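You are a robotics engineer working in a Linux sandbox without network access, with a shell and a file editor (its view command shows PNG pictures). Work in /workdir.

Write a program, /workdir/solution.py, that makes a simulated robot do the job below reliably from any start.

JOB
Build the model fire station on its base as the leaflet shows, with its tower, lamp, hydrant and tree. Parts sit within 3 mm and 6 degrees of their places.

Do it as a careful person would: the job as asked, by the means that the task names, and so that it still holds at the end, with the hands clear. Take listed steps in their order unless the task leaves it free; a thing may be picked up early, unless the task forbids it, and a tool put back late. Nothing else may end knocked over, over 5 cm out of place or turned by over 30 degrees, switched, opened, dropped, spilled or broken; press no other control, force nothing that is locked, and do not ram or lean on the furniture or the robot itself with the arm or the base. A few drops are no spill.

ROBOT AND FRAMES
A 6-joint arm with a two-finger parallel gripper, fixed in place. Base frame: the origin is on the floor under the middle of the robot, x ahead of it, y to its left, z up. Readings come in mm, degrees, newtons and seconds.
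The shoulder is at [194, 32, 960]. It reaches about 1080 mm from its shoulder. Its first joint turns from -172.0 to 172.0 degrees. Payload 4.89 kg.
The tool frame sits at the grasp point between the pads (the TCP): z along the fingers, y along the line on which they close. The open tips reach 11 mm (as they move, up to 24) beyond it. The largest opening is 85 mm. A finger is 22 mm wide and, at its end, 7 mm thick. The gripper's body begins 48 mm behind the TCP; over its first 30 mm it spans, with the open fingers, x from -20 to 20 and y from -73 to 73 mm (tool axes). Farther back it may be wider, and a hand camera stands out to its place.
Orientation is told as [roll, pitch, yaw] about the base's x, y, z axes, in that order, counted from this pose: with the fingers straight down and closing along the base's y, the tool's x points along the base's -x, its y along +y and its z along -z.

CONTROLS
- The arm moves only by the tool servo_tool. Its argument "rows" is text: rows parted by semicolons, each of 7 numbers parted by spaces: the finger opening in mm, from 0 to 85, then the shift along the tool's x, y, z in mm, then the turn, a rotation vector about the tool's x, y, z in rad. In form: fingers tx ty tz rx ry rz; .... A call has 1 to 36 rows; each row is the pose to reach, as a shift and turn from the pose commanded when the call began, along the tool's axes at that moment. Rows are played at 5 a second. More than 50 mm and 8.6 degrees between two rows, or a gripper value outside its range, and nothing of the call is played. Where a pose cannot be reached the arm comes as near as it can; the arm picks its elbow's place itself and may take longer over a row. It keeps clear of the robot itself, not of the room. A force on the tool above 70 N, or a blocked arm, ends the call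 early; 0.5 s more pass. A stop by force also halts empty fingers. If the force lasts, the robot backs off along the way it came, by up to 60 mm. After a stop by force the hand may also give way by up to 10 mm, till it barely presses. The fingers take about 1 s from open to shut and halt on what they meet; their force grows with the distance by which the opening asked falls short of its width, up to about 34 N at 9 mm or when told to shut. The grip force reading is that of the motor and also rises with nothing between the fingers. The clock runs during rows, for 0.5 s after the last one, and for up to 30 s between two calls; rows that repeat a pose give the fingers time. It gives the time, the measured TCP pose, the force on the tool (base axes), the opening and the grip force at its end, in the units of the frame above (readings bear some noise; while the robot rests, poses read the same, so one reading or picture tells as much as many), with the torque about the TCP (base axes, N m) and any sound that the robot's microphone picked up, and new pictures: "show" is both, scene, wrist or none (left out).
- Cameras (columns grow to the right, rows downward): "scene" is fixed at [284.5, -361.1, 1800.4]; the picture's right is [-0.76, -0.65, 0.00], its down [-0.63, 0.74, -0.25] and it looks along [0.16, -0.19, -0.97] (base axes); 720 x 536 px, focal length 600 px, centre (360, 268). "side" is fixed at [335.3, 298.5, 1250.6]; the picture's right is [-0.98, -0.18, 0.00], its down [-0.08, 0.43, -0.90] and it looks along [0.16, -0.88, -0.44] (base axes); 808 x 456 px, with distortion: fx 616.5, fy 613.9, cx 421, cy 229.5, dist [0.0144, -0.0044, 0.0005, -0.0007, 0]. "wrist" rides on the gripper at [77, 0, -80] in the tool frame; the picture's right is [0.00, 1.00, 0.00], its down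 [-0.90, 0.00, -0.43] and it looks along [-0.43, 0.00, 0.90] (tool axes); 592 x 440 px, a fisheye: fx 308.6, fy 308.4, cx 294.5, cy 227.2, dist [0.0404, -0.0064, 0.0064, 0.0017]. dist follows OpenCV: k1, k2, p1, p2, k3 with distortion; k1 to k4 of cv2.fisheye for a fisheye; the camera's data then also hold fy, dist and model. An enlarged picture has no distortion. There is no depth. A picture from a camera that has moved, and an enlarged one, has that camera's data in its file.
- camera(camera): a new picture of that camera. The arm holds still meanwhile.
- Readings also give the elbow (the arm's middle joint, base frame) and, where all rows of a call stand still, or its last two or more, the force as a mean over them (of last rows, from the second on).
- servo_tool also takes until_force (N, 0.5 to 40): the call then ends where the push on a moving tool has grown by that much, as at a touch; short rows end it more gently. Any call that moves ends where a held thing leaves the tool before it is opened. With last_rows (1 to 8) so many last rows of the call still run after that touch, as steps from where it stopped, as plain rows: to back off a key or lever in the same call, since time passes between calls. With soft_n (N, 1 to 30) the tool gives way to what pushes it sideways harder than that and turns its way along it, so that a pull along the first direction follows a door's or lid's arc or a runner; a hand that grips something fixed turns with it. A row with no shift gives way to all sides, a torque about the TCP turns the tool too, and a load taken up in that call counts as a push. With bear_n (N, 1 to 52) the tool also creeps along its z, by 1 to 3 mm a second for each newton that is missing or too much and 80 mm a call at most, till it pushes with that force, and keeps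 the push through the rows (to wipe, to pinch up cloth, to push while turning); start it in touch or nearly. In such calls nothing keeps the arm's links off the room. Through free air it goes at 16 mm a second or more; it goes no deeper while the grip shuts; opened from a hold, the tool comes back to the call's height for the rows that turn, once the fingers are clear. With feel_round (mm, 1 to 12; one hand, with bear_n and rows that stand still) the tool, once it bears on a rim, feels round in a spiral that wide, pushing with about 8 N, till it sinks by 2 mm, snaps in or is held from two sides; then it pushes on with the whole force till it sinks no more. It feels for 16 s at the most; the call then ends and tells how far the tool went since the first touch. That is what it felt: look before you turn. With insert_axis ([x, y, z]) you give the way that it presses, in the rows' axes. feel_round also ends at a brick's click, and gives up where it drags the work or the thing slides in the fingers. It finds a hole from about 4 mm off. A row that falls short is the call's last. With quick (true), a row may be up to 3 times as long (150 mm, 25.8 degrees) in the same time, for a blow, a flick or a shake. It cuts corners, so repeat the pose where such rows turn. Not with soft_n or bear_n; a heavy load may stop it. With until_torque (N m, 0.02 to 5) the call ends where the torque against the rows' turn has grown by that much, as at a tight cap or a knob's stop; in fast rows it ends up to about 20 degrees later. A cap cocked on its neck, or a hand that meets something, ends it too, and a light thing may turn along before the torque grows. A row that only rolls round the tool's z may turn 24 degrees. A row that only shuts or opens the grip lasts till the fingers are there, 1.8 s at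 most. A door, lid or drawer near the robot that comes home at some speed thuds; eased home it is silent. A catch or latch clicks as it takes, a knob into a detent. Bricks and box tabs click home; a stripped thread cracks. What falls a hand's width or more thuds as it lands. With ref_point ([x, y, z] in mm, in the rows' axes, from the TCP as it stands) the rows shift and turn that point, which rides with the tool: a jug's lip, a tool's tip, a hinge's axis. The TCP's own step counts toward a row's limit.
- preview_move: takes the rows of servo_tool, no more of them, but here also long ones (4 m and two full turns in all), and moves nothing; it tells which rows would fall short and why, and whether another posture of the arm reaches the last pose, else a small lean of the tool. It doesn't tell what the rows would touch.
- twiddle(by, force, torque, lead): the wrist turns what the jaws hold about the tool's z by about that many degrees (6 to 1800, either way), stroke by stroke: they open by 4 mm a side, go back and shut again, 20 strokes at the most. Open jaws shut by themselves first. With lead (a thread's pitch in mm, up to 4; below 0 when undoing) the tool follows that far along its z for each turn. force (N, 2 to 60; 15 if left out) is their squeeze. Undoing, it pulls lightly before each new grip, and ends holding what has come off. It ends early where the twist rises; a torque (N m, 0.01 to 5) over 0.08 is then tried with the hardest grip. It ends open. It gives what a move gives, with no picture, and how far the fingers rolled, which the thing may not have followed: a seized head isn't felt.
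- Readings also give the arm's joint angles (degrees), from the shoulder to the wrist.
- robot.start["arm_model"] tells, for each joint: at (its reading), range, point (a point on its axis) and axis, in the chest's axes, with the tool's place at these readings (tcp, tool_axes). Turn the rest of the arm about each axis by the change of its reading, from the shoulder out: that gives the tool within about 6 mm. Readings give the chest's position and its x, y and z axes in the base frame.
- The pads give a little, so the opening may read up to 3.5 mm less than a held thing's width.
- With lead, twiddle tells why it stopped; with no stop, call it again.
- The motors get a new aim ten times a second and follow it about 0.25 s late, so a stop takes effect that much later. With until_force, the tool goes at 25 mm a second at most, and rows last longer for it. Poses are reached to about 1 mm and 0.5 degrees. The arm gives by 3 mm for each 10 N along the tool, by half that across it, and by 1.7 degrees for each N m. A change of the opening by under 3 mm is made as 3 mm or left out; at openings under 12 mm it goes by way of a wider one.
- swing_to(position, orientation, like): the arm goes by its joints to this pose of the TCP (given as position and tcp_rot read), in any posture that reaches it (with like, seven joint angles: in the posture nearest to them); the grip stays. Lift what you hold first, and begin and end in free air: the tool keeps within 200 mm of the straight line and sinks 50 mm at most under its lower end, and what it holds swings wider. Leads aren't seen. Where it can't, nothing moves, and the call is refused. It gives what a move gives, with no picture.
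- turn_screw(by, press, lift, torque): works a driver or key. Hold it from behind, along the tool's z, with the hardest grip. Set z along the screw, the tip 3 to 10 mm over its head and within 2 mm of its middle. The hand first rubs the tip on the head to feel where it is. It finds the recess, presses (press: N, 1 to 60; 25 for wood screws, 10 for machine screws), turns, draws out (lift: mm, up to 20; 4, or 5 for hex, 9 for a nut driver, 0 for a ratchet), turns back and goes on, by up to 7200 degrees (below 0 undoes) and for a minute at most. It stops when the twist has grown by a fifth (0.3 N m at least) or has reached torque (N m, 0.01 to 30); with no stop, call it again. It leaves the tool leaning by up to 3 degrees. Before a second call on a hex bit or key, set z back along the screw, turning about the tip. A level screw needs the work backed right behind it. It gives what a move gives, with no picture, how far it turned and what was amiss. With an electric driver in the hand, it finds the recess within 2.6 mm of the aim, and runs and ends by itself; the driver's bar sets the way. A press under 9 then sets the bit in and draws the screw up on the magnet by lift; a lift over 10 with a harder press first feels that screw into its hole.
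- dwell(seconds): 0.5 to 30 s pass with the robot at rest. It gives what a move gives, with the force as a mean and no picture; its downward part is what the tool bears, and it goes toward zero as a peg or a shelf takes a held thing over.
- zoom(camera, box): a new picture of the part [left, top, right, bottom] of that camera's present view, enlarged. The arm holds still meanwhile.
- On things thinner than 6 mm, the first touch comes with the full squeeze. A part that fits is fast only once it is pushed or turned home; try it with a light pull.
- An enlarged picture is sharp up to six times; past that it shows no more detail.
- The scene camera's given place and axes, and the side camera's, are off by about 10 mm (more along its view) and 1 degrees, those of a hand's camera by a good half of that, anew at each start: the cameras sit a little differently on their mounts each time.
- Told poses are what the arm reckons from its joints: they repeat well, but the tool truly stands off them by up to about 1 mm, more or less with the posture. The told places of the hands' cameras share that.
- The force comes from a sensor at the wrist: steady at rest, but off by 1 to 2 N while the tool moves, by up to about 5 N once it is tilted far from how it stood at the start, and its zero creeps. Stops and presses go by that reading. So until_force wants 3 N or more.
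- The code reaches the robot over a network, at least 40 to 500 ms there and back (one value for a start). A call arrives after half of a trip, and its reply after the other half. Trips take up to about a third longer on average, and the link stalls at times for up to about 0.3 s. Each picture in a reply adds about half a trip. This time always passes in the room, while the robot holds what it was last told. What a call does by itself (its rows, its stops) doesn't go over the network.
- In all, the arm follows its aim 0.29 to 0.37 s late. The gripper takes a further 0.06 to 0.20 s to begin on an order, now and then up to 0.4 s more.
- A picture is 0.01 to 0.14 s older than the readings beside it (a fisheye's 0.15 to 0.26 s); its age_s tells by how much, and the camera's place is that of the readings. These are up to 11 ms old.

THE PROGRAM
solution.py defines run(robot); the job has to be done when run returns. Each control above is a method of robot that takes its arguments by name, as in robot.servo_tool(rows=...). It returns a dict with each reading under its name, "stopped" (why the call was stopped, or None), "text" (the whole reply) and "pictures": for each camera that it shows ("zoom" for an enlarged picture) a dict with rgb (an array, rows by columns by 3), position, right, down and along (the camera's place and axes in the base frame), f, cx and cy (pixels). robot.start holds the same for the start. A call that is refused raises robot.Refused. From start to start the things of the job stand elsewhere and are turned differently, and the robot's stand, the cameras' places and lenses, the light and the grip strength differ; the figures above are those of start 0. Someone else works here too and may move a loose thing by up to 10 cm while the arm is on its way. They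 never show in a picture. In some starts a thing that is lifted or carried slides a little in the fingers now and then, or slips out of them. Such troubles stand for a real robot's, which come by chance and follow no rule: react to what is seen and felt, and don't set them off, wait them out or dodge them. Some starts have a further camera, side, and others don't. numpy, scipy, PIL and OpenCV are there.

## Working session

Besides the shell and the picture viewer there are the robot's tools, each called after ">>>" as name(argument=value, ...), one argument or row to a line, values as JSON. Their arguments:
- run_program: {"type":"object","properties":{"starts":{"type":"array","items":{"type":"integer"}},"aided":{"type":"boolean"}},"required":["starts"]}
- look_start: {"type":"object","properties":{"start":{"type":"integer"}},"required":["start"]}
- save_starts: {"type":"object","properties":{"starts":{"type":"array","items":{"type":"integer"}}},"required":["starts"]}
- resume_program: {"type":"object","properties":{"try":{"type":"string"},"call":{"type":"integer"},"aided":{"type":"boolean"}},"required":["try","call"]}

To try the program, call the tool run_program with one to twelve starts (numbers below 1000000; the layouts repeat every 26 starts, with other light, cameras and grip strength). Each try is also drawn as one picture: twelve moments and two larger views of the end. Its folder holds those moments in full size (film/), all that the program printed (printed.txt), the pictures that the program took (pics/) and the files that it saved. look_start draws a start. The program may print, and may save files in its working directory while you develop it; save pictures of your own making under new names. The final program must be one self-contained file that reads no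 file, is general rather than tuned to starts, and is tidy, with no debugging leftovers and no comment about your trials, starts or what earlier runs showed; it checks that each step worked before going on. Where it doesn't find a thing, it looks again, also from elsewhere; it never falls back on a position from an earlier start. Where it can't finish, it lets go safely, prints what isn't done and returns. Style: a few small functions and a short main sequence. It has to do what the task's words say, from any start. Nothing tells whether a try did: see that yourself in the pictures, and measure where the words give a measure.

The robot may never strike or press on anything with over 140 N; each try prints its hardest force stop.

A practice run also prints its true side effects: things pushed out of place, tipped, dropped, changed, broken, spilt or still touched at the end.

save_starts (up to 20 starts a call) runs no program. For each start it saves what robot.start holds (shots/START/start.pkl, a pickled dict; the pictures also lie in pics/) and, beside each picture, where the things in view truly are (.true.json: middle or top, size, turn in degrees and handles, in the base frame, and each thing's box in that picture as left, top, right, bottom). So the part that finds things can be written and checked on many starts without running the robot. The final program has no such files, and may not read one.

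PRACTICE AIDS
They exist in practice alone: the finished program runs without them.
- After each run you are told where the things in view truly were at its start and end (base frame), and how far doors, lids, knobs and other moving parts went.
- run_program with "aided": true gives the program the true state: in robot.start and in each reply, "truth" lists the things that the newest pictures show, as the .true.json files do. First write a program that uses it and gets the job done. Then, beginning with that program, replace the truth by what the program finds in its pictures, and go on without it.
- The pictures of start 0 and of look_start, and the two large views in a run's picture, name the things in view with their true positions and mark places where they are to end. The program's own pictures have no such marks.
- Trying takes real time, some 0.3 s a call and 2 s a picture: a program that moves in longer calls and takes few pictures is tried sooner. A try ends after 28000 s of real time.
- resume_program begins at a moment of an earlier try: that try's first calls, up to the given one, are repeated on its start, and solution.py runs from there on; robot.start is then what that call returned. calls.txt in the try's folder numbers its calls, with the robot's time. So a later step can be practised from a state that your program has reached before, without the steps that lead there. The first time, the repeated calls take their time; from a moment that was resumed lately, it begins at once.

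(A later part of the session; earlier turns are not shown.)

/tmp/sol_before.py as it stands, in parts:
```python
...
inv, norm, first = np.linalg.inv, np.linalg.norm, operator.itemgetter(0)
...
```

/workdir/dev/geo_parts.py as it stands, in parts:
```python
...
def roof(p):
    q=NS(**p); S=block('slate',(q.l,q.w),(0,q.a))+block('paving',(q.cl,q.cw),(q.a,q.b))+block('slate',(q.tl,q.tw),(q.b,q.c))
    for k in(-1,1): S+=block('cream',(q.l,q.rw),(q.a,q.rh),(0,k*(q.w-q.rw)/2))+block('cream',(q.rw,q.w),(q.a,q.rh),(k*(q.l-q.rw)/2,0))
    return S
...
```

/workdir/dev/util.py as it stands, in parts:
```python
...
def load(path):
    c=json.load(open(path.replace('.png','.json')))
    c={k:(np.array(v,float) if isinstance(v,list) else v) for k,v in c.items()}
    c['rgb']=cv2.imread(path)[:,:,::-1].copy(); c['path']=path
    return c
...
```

View /workdir/runs/055_start501/film.png

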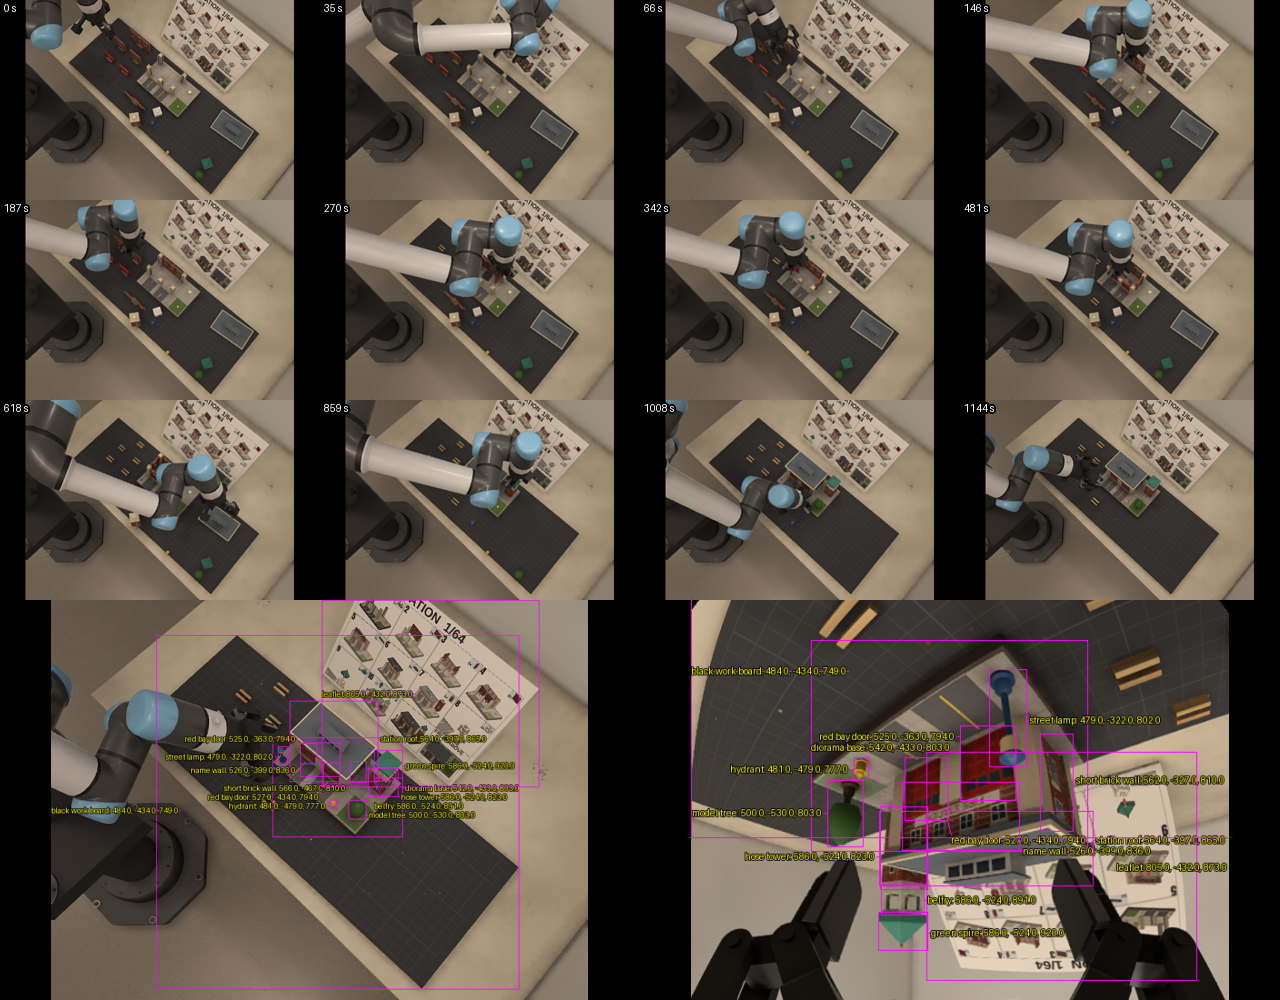

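```bash
cd /workdir && cat > /tmp/chk.py <<'E'
import numpy as np
# base, long, short, short, door, door, name, roof, tower, belfry, spire, lamp, hydrant, tree : x y z turn
D={
500:"642 -452 803 -89;703 -417 810 -89;663 -347 810 1;666 -487 810 1;626 -383 794 -89;627 -453 794 -89;627 -418 836 -89;665 -417 865 -89;685 -544 823 1;686 -544 891 -89;686 -544 920 91;580 -342 802 0;581 -498 777 0;600 -549 803 0",
501:"542 -433 803 -89;603 -397 810 -89;562 -327 810 2;566 -467 810 1;525 -363 794 -89;527 -434 794 -88;526 -399 836 -88;564 -397 865 92;586 -524 823 91;586 -524 891 91;586 -524 920 -89;479 -322 802 0;481 -479 777 0;500 -530 803 0",
502:"697 -397 803 -90;760 -362 810 -90;721 -292 810 0;721 -432 810 0;682 -327 794 -90;682 -397 794 -90;683 -362 836 -90;721 -362 865 -90;739 -489 823 0;739 -489 891 180;740 -489 920 0;637 -285 802 0;635 -441 777 0;653 -493 803 0",
503:"497 -497 803 -90;559 -462 810 -90;520 -392 810 0;521 -532 810 0;482 -427 794 -91;482 -497 794 -90;482 -462 836 90;521 -462 865 -90;539 -589 823 180;539 -589 891 -90;539 -589 920 -90;437 -385 802 0;435 -541 777 0;453 -593 803 0",
504:"494 -512 803 -90;556 -478 810 -90;518 -408 810 0;518 -547 810 0;479 -442 794 -90;479 -512 794 -90;479 -477 836 -90;518 -477 865 90;536 -604 823 -90;536 -604 891 90;536 -604 920 180;434 -400 802 0;432 -556 777 0;450 -608 803 0",
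505:"545 -544 803 -89;607 -509 810 -89;567 -439 810 1;569 -579 810 1;529 -475 794 -89;530 -545 794 -89;530 -510 836 -89;568 -509 865 -89;589 -636 823 1;588 -636 891 -89;588 -636 920 -89;483 -433 802 0;484 -589 777 0;503 -641 803 0",
506:"550 -447 803 -90;612 -412 810 -90;573 -342 810 0;573 -482 810 0;534 -377 794 -90;534 -447 794 -90;535 -412 836 -90;573 -412 865 -90;591 -539 823 91;591 -539 891 -89;591 -538 920 -89;489 -335 802 0;488 -491 777 0;506 -543 803 0",
507:"700 -446 803 -90;763 -411 810 -90;724 -341 810 0;724 -481 810 0;686 -376 794 -90;686 -446 794 -90;686 -411 836 -90;724 -411 865 90;742 -538 823 0;742 -538 891 0;743 -538 920 0;641 -334 802 0;638 -490 777 0;656 -542 803 0",
508:"597 -347 803 -90;659 -312 810 -90;621 -242 810 0;621 -382 810 0;582 -277 794 -91;582 -347 794 -90;582 -312 836 -90;621 -312 865 -90;639 -439 823 180;639 -438 891 0;639 -439 920 90;537 -235 802 0;535 -391 777 0;553 -443 803 0",
509:"601 -385 803 -90;663 -351 810 -90;625 -281 810 0;624 -421 810 0;586 -315 794 -90;586 -385 794 -90;586 -350 836 -90;624 -351 865 90;642 -477 823 180;642 -477 891 0;641 -477 920 -90;541 -273 802 0;539 -429 777 0;556 -481 803 0"}
P=np.array([(-35,62.2,810),(-105.1,23.6,810),(35.1,23.6,810),(-70.05,-15,794),(.05,-15,794),(-35,-15,836),(-35,23.6,865),(92.05,42,823),(92.05,42,891),(92.05,42,920),(-112,-60,802),(44,-62,777),(96,-44,803)])
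for s,t in D.items():
    A=np.array([r.split() for r in t.split(';')],float); b=A[0]; a=np.radians(b[3])
    R=np.array([[np.cos(a),-np.sin(a)],[np.sin(a),np.cos(a)]])
    L=np.c_[(A[1:,:2]-b[:2])@R,A[1:,2]]
    print(s,'worst offset %.1f mm'%np.linalg.norm(L-P,axis=1).max(),'worst turn %.0f deg'%abs((A[1:11,3]-b[3]+45)%90-45).max())
E
python /tmp/chk.py; ls runs/055_start503/pics | tail -8; ls runs/055_start500/pics | tail -4
```

```text
500 worst offset 1.2 mm worst turn 0 deg
501 worst offset 1.8 mm worst turn 1 deg
502 worst offset 1.0 mm worst turn 0 deg
503 worst offset 0.6 mm worst turn 1 deg
504 worst offset 1.2 mm worst turn 0 deg
505 worst offset 1.2 mm worst turn 0 deg
506 worst offset 1.5 mm worst turn 1 deg
507 worst offset 1.0 mm worst turn 0 deg
508 worst offset 1.0 mm worst turn 1 deg
509 worst offset 2.0 mm worst turn 0 deg
497_wrist.json
497_wrist.png
498_zoom.json
498_zoom.png
499_wrist.json
499_wrist.png
500_zoom.json
500_zoom.png
494_wrist.json
494_wrist.png
495_zoom.json
495_zoom.png
```

View /workdir/runs/055_start503/film.png

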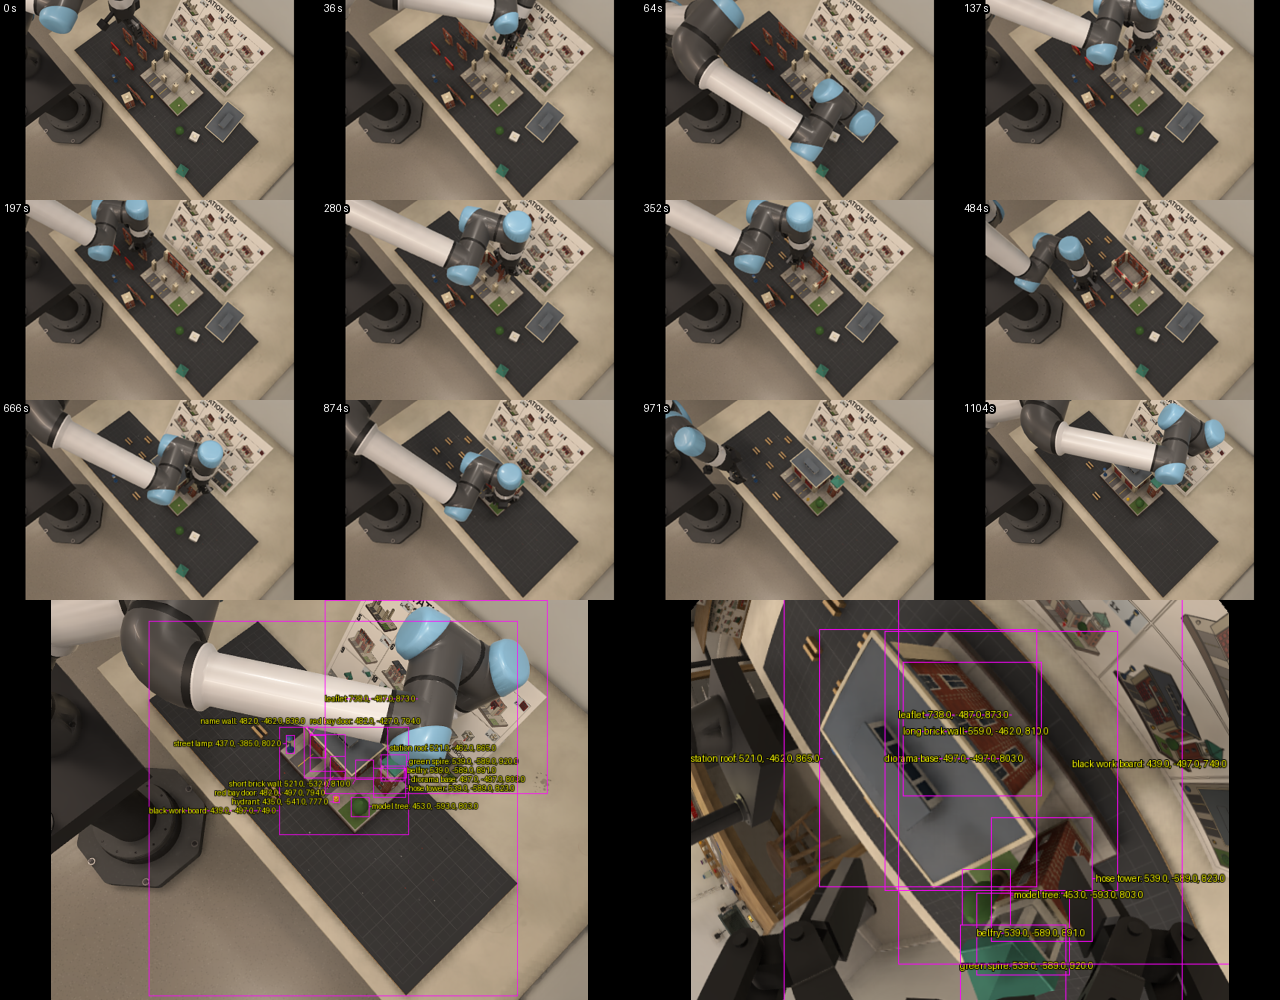

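```bash
cd /workdir && cat > /tmp/front.py <<'E'
import json,glob,numpy as np,cv2
tiles=[]
for s,p in ((500,(627,-418,836)),(503,(482,-462,836))):
    c=[]
    fs=sorted(glob.glob(f'runs/055_start{s}/pics/*_zoom.json'))
    for f in fs[int(len(fs)*.55):]:
        j=json.load(open(f)); e=np.array(j['position']); d=np.array(p)-e
        z=d@j['along']
        if z<20: continue
        u,v=j['f']*(d@j['right'])/z+j['cx'],j['f']*(d@j['down'])/z+j['cy']
        if .15*2*j['cx']<u<.85*2*j['cx'] and .15*2*j['cy']<v<.85*2*j['cy']:
            c.append((d[0]/np.linalg.norm(d)*j['f']/z,f))
    for _,f in sorted(c)[::-1][:2]:
        im=cv2.resize(cv2.imread(f.replace('.json','.png')),(600,600)); cv2.putText(im,f[9:],(5,20),0,.6,(0,255,255),2); tiles.append(im)
cv2.imwrite('/tmp/front.png',np.vstack([np.hstack(tiles[:2]),np.hstack(tiles[2:])]))
E
python /tmp/front.py
```

```text
(no output)
```

View /tmp/front.png

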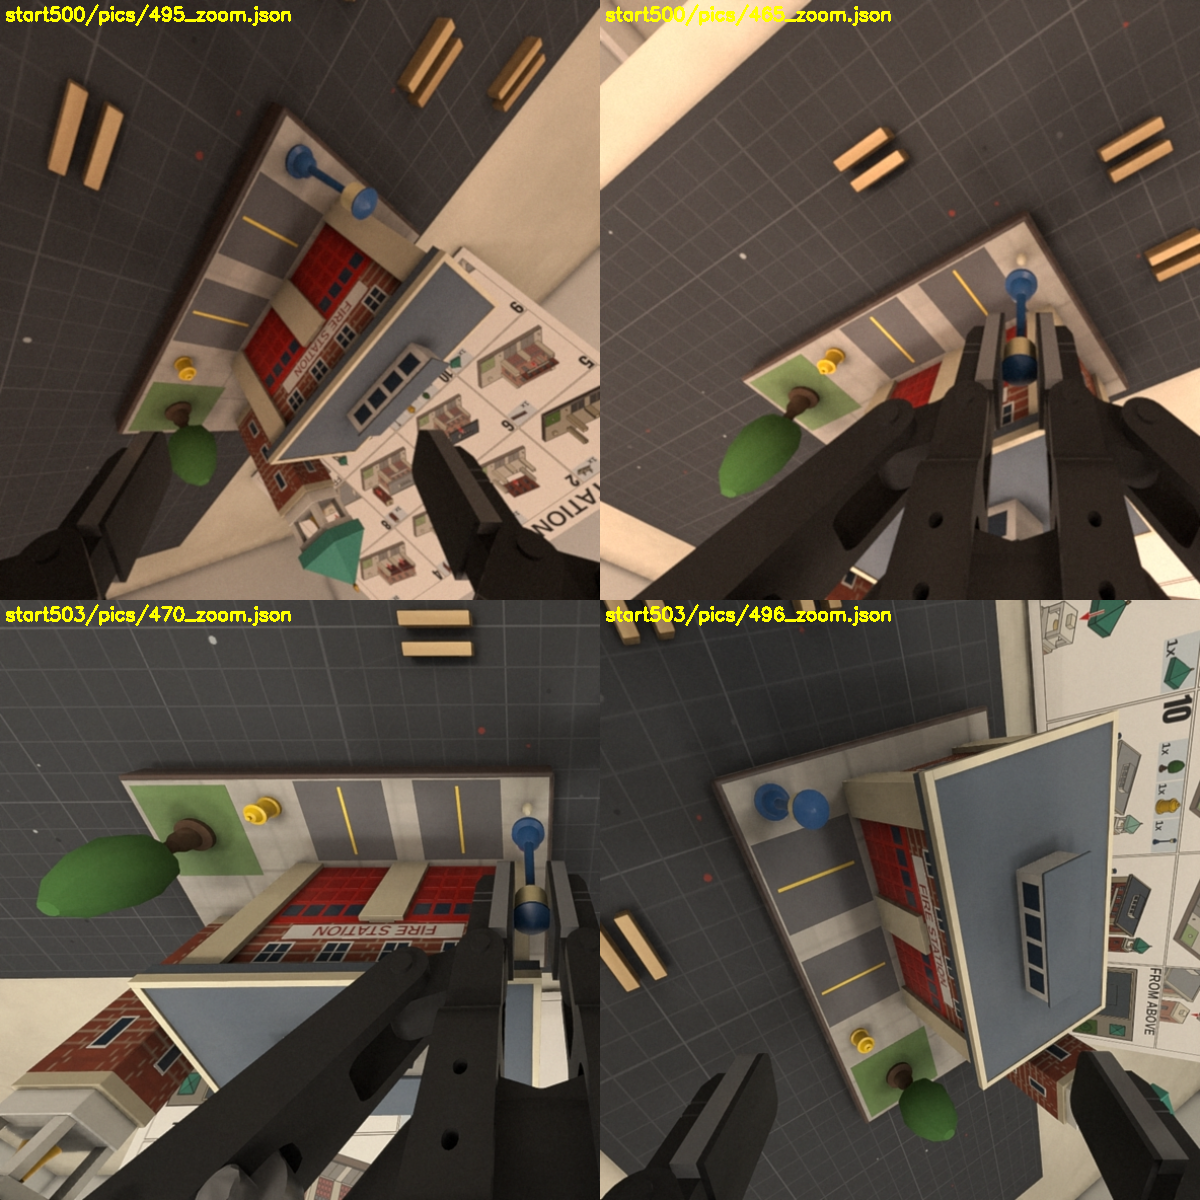

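```bash
cd /workdir && head -5 runs/055_start501/calls.txt | cut -c1-250; for s in 500 501 502 503 504 505 506 507 508 509; do echo $s dwell $(grep -c dwell runs/055_start$s/calls.txt) $(grep -i -c "left the\|slip\|thud" runs/055_start$s/calls.txt); done; grep -n dwell runs/055_start501/calls.txt | cut -c1-100
python - <<'E'
import glob,json,cv2,numpy as np
# first and later hand-camera pictures around the roof's start position in 501, with that position marked
p=np.array([593,-769,761.]); out=[]
for f in sorted(glob.glob('runs/055_start501/pics/*_zoom.json')):
    j=json.load(open(f)); d=p-j['position']; z=d@j['along']
    if z<50: continue
    u,v=j['f']*(d@j['right'])/z+j['cx'],j['f']*(d@j['down'])/z+j['cy']
    if .1*2*j['cx']<u<.9*2*j['cx'] and .1*2*j['cy']<v<.9*2*j['cy']:
        im=cv2.imread(f.replace('.json','.png')); cv2.drawMarker(im,(int(u),int(v)),(0,0,255),0,40,3)
        im=cv2.resize(im,(300,300)); cv2.putText(im,f[-13:-10],(5,20),0,.7,(0,255,255),2); out.append(im)
print(len(out)); out=(out+[np.zeros_like(out[0])]*16)[:16]
cv2.imwrite('/tmp/roof.png',np.vstack([np.hstack(out[k:k+4]) for k in range(0,16,4)]))
E
```

```text
1 0.4 s camera
2 5.9 s servo_tool
3 6.1 s zoom
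4 10.9 s servo_tool
5 11.1 s zoom
500 dwell 13 0
501 dwell 13 0
502 dwell 13 0
503 dwell 13 0
504 dwell 13 0
505 dwell 13 0
506 dwell 13 0
507 dwell 13 0
508 dwell 13 0
509 dwell 13 0
53:53 161.8 s dwell
82:82 224.8 s dwell
115:115 296.7 s dwell
146:146 365.6 s dwell
177:177 434.2 s dwell
208:208 499.9 s dwell
267:267 669.7 s dwell
295:295 730.0 s dwell
322:322 789.4 s dwell
350:350 858.8 s dwell
378:378 932.9 s dwell
408:408 1005.8 s dwell
439:439 1072.7 s dwell
28
```

View /tmp/roof.png

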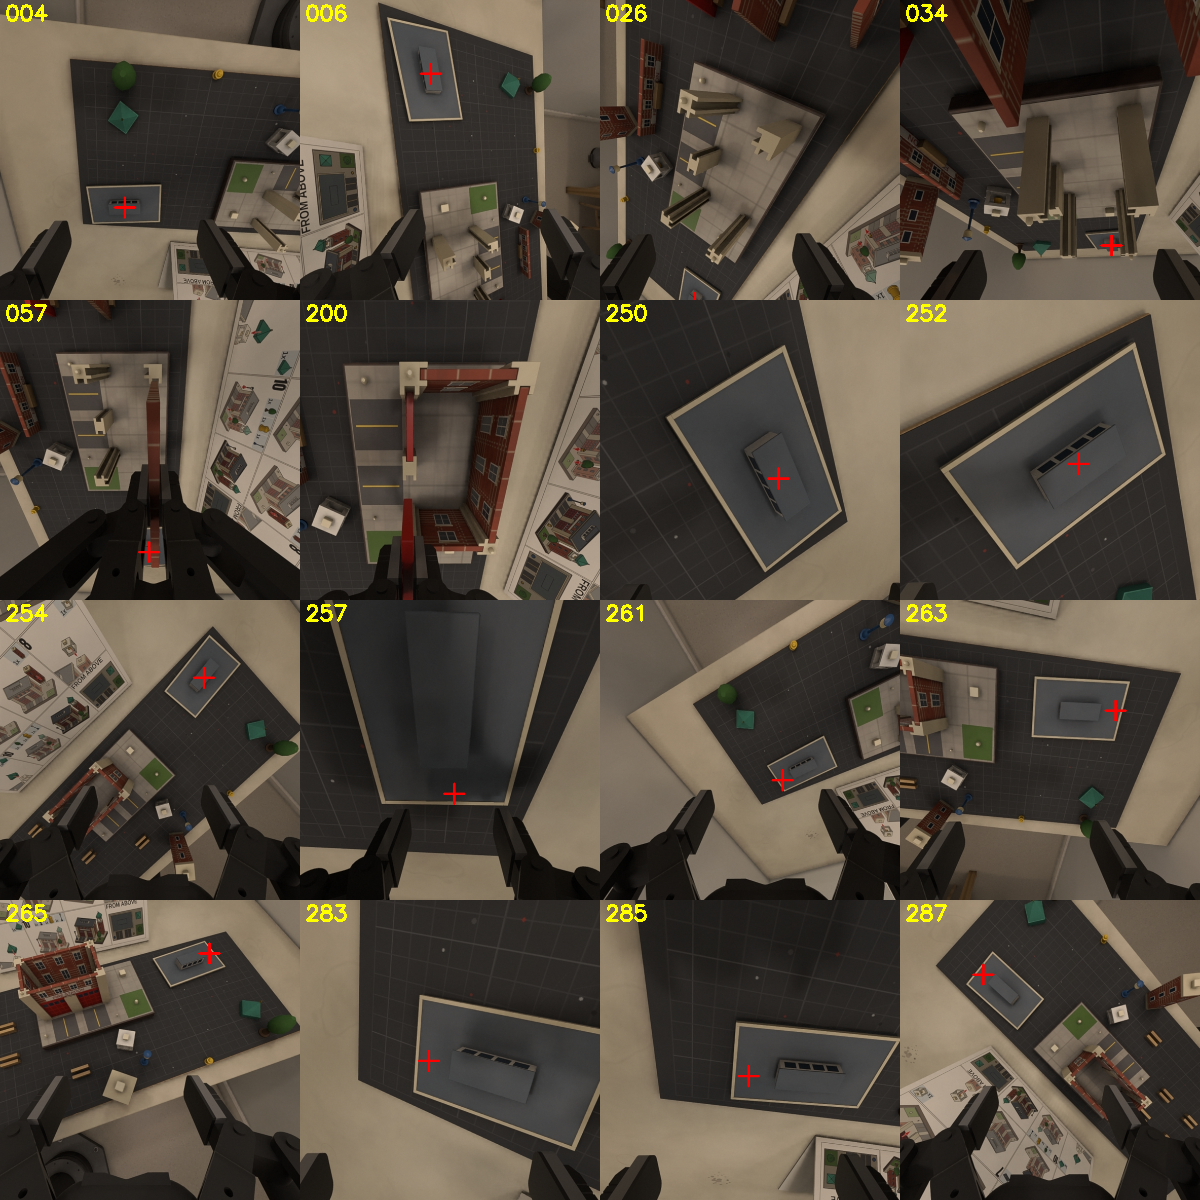

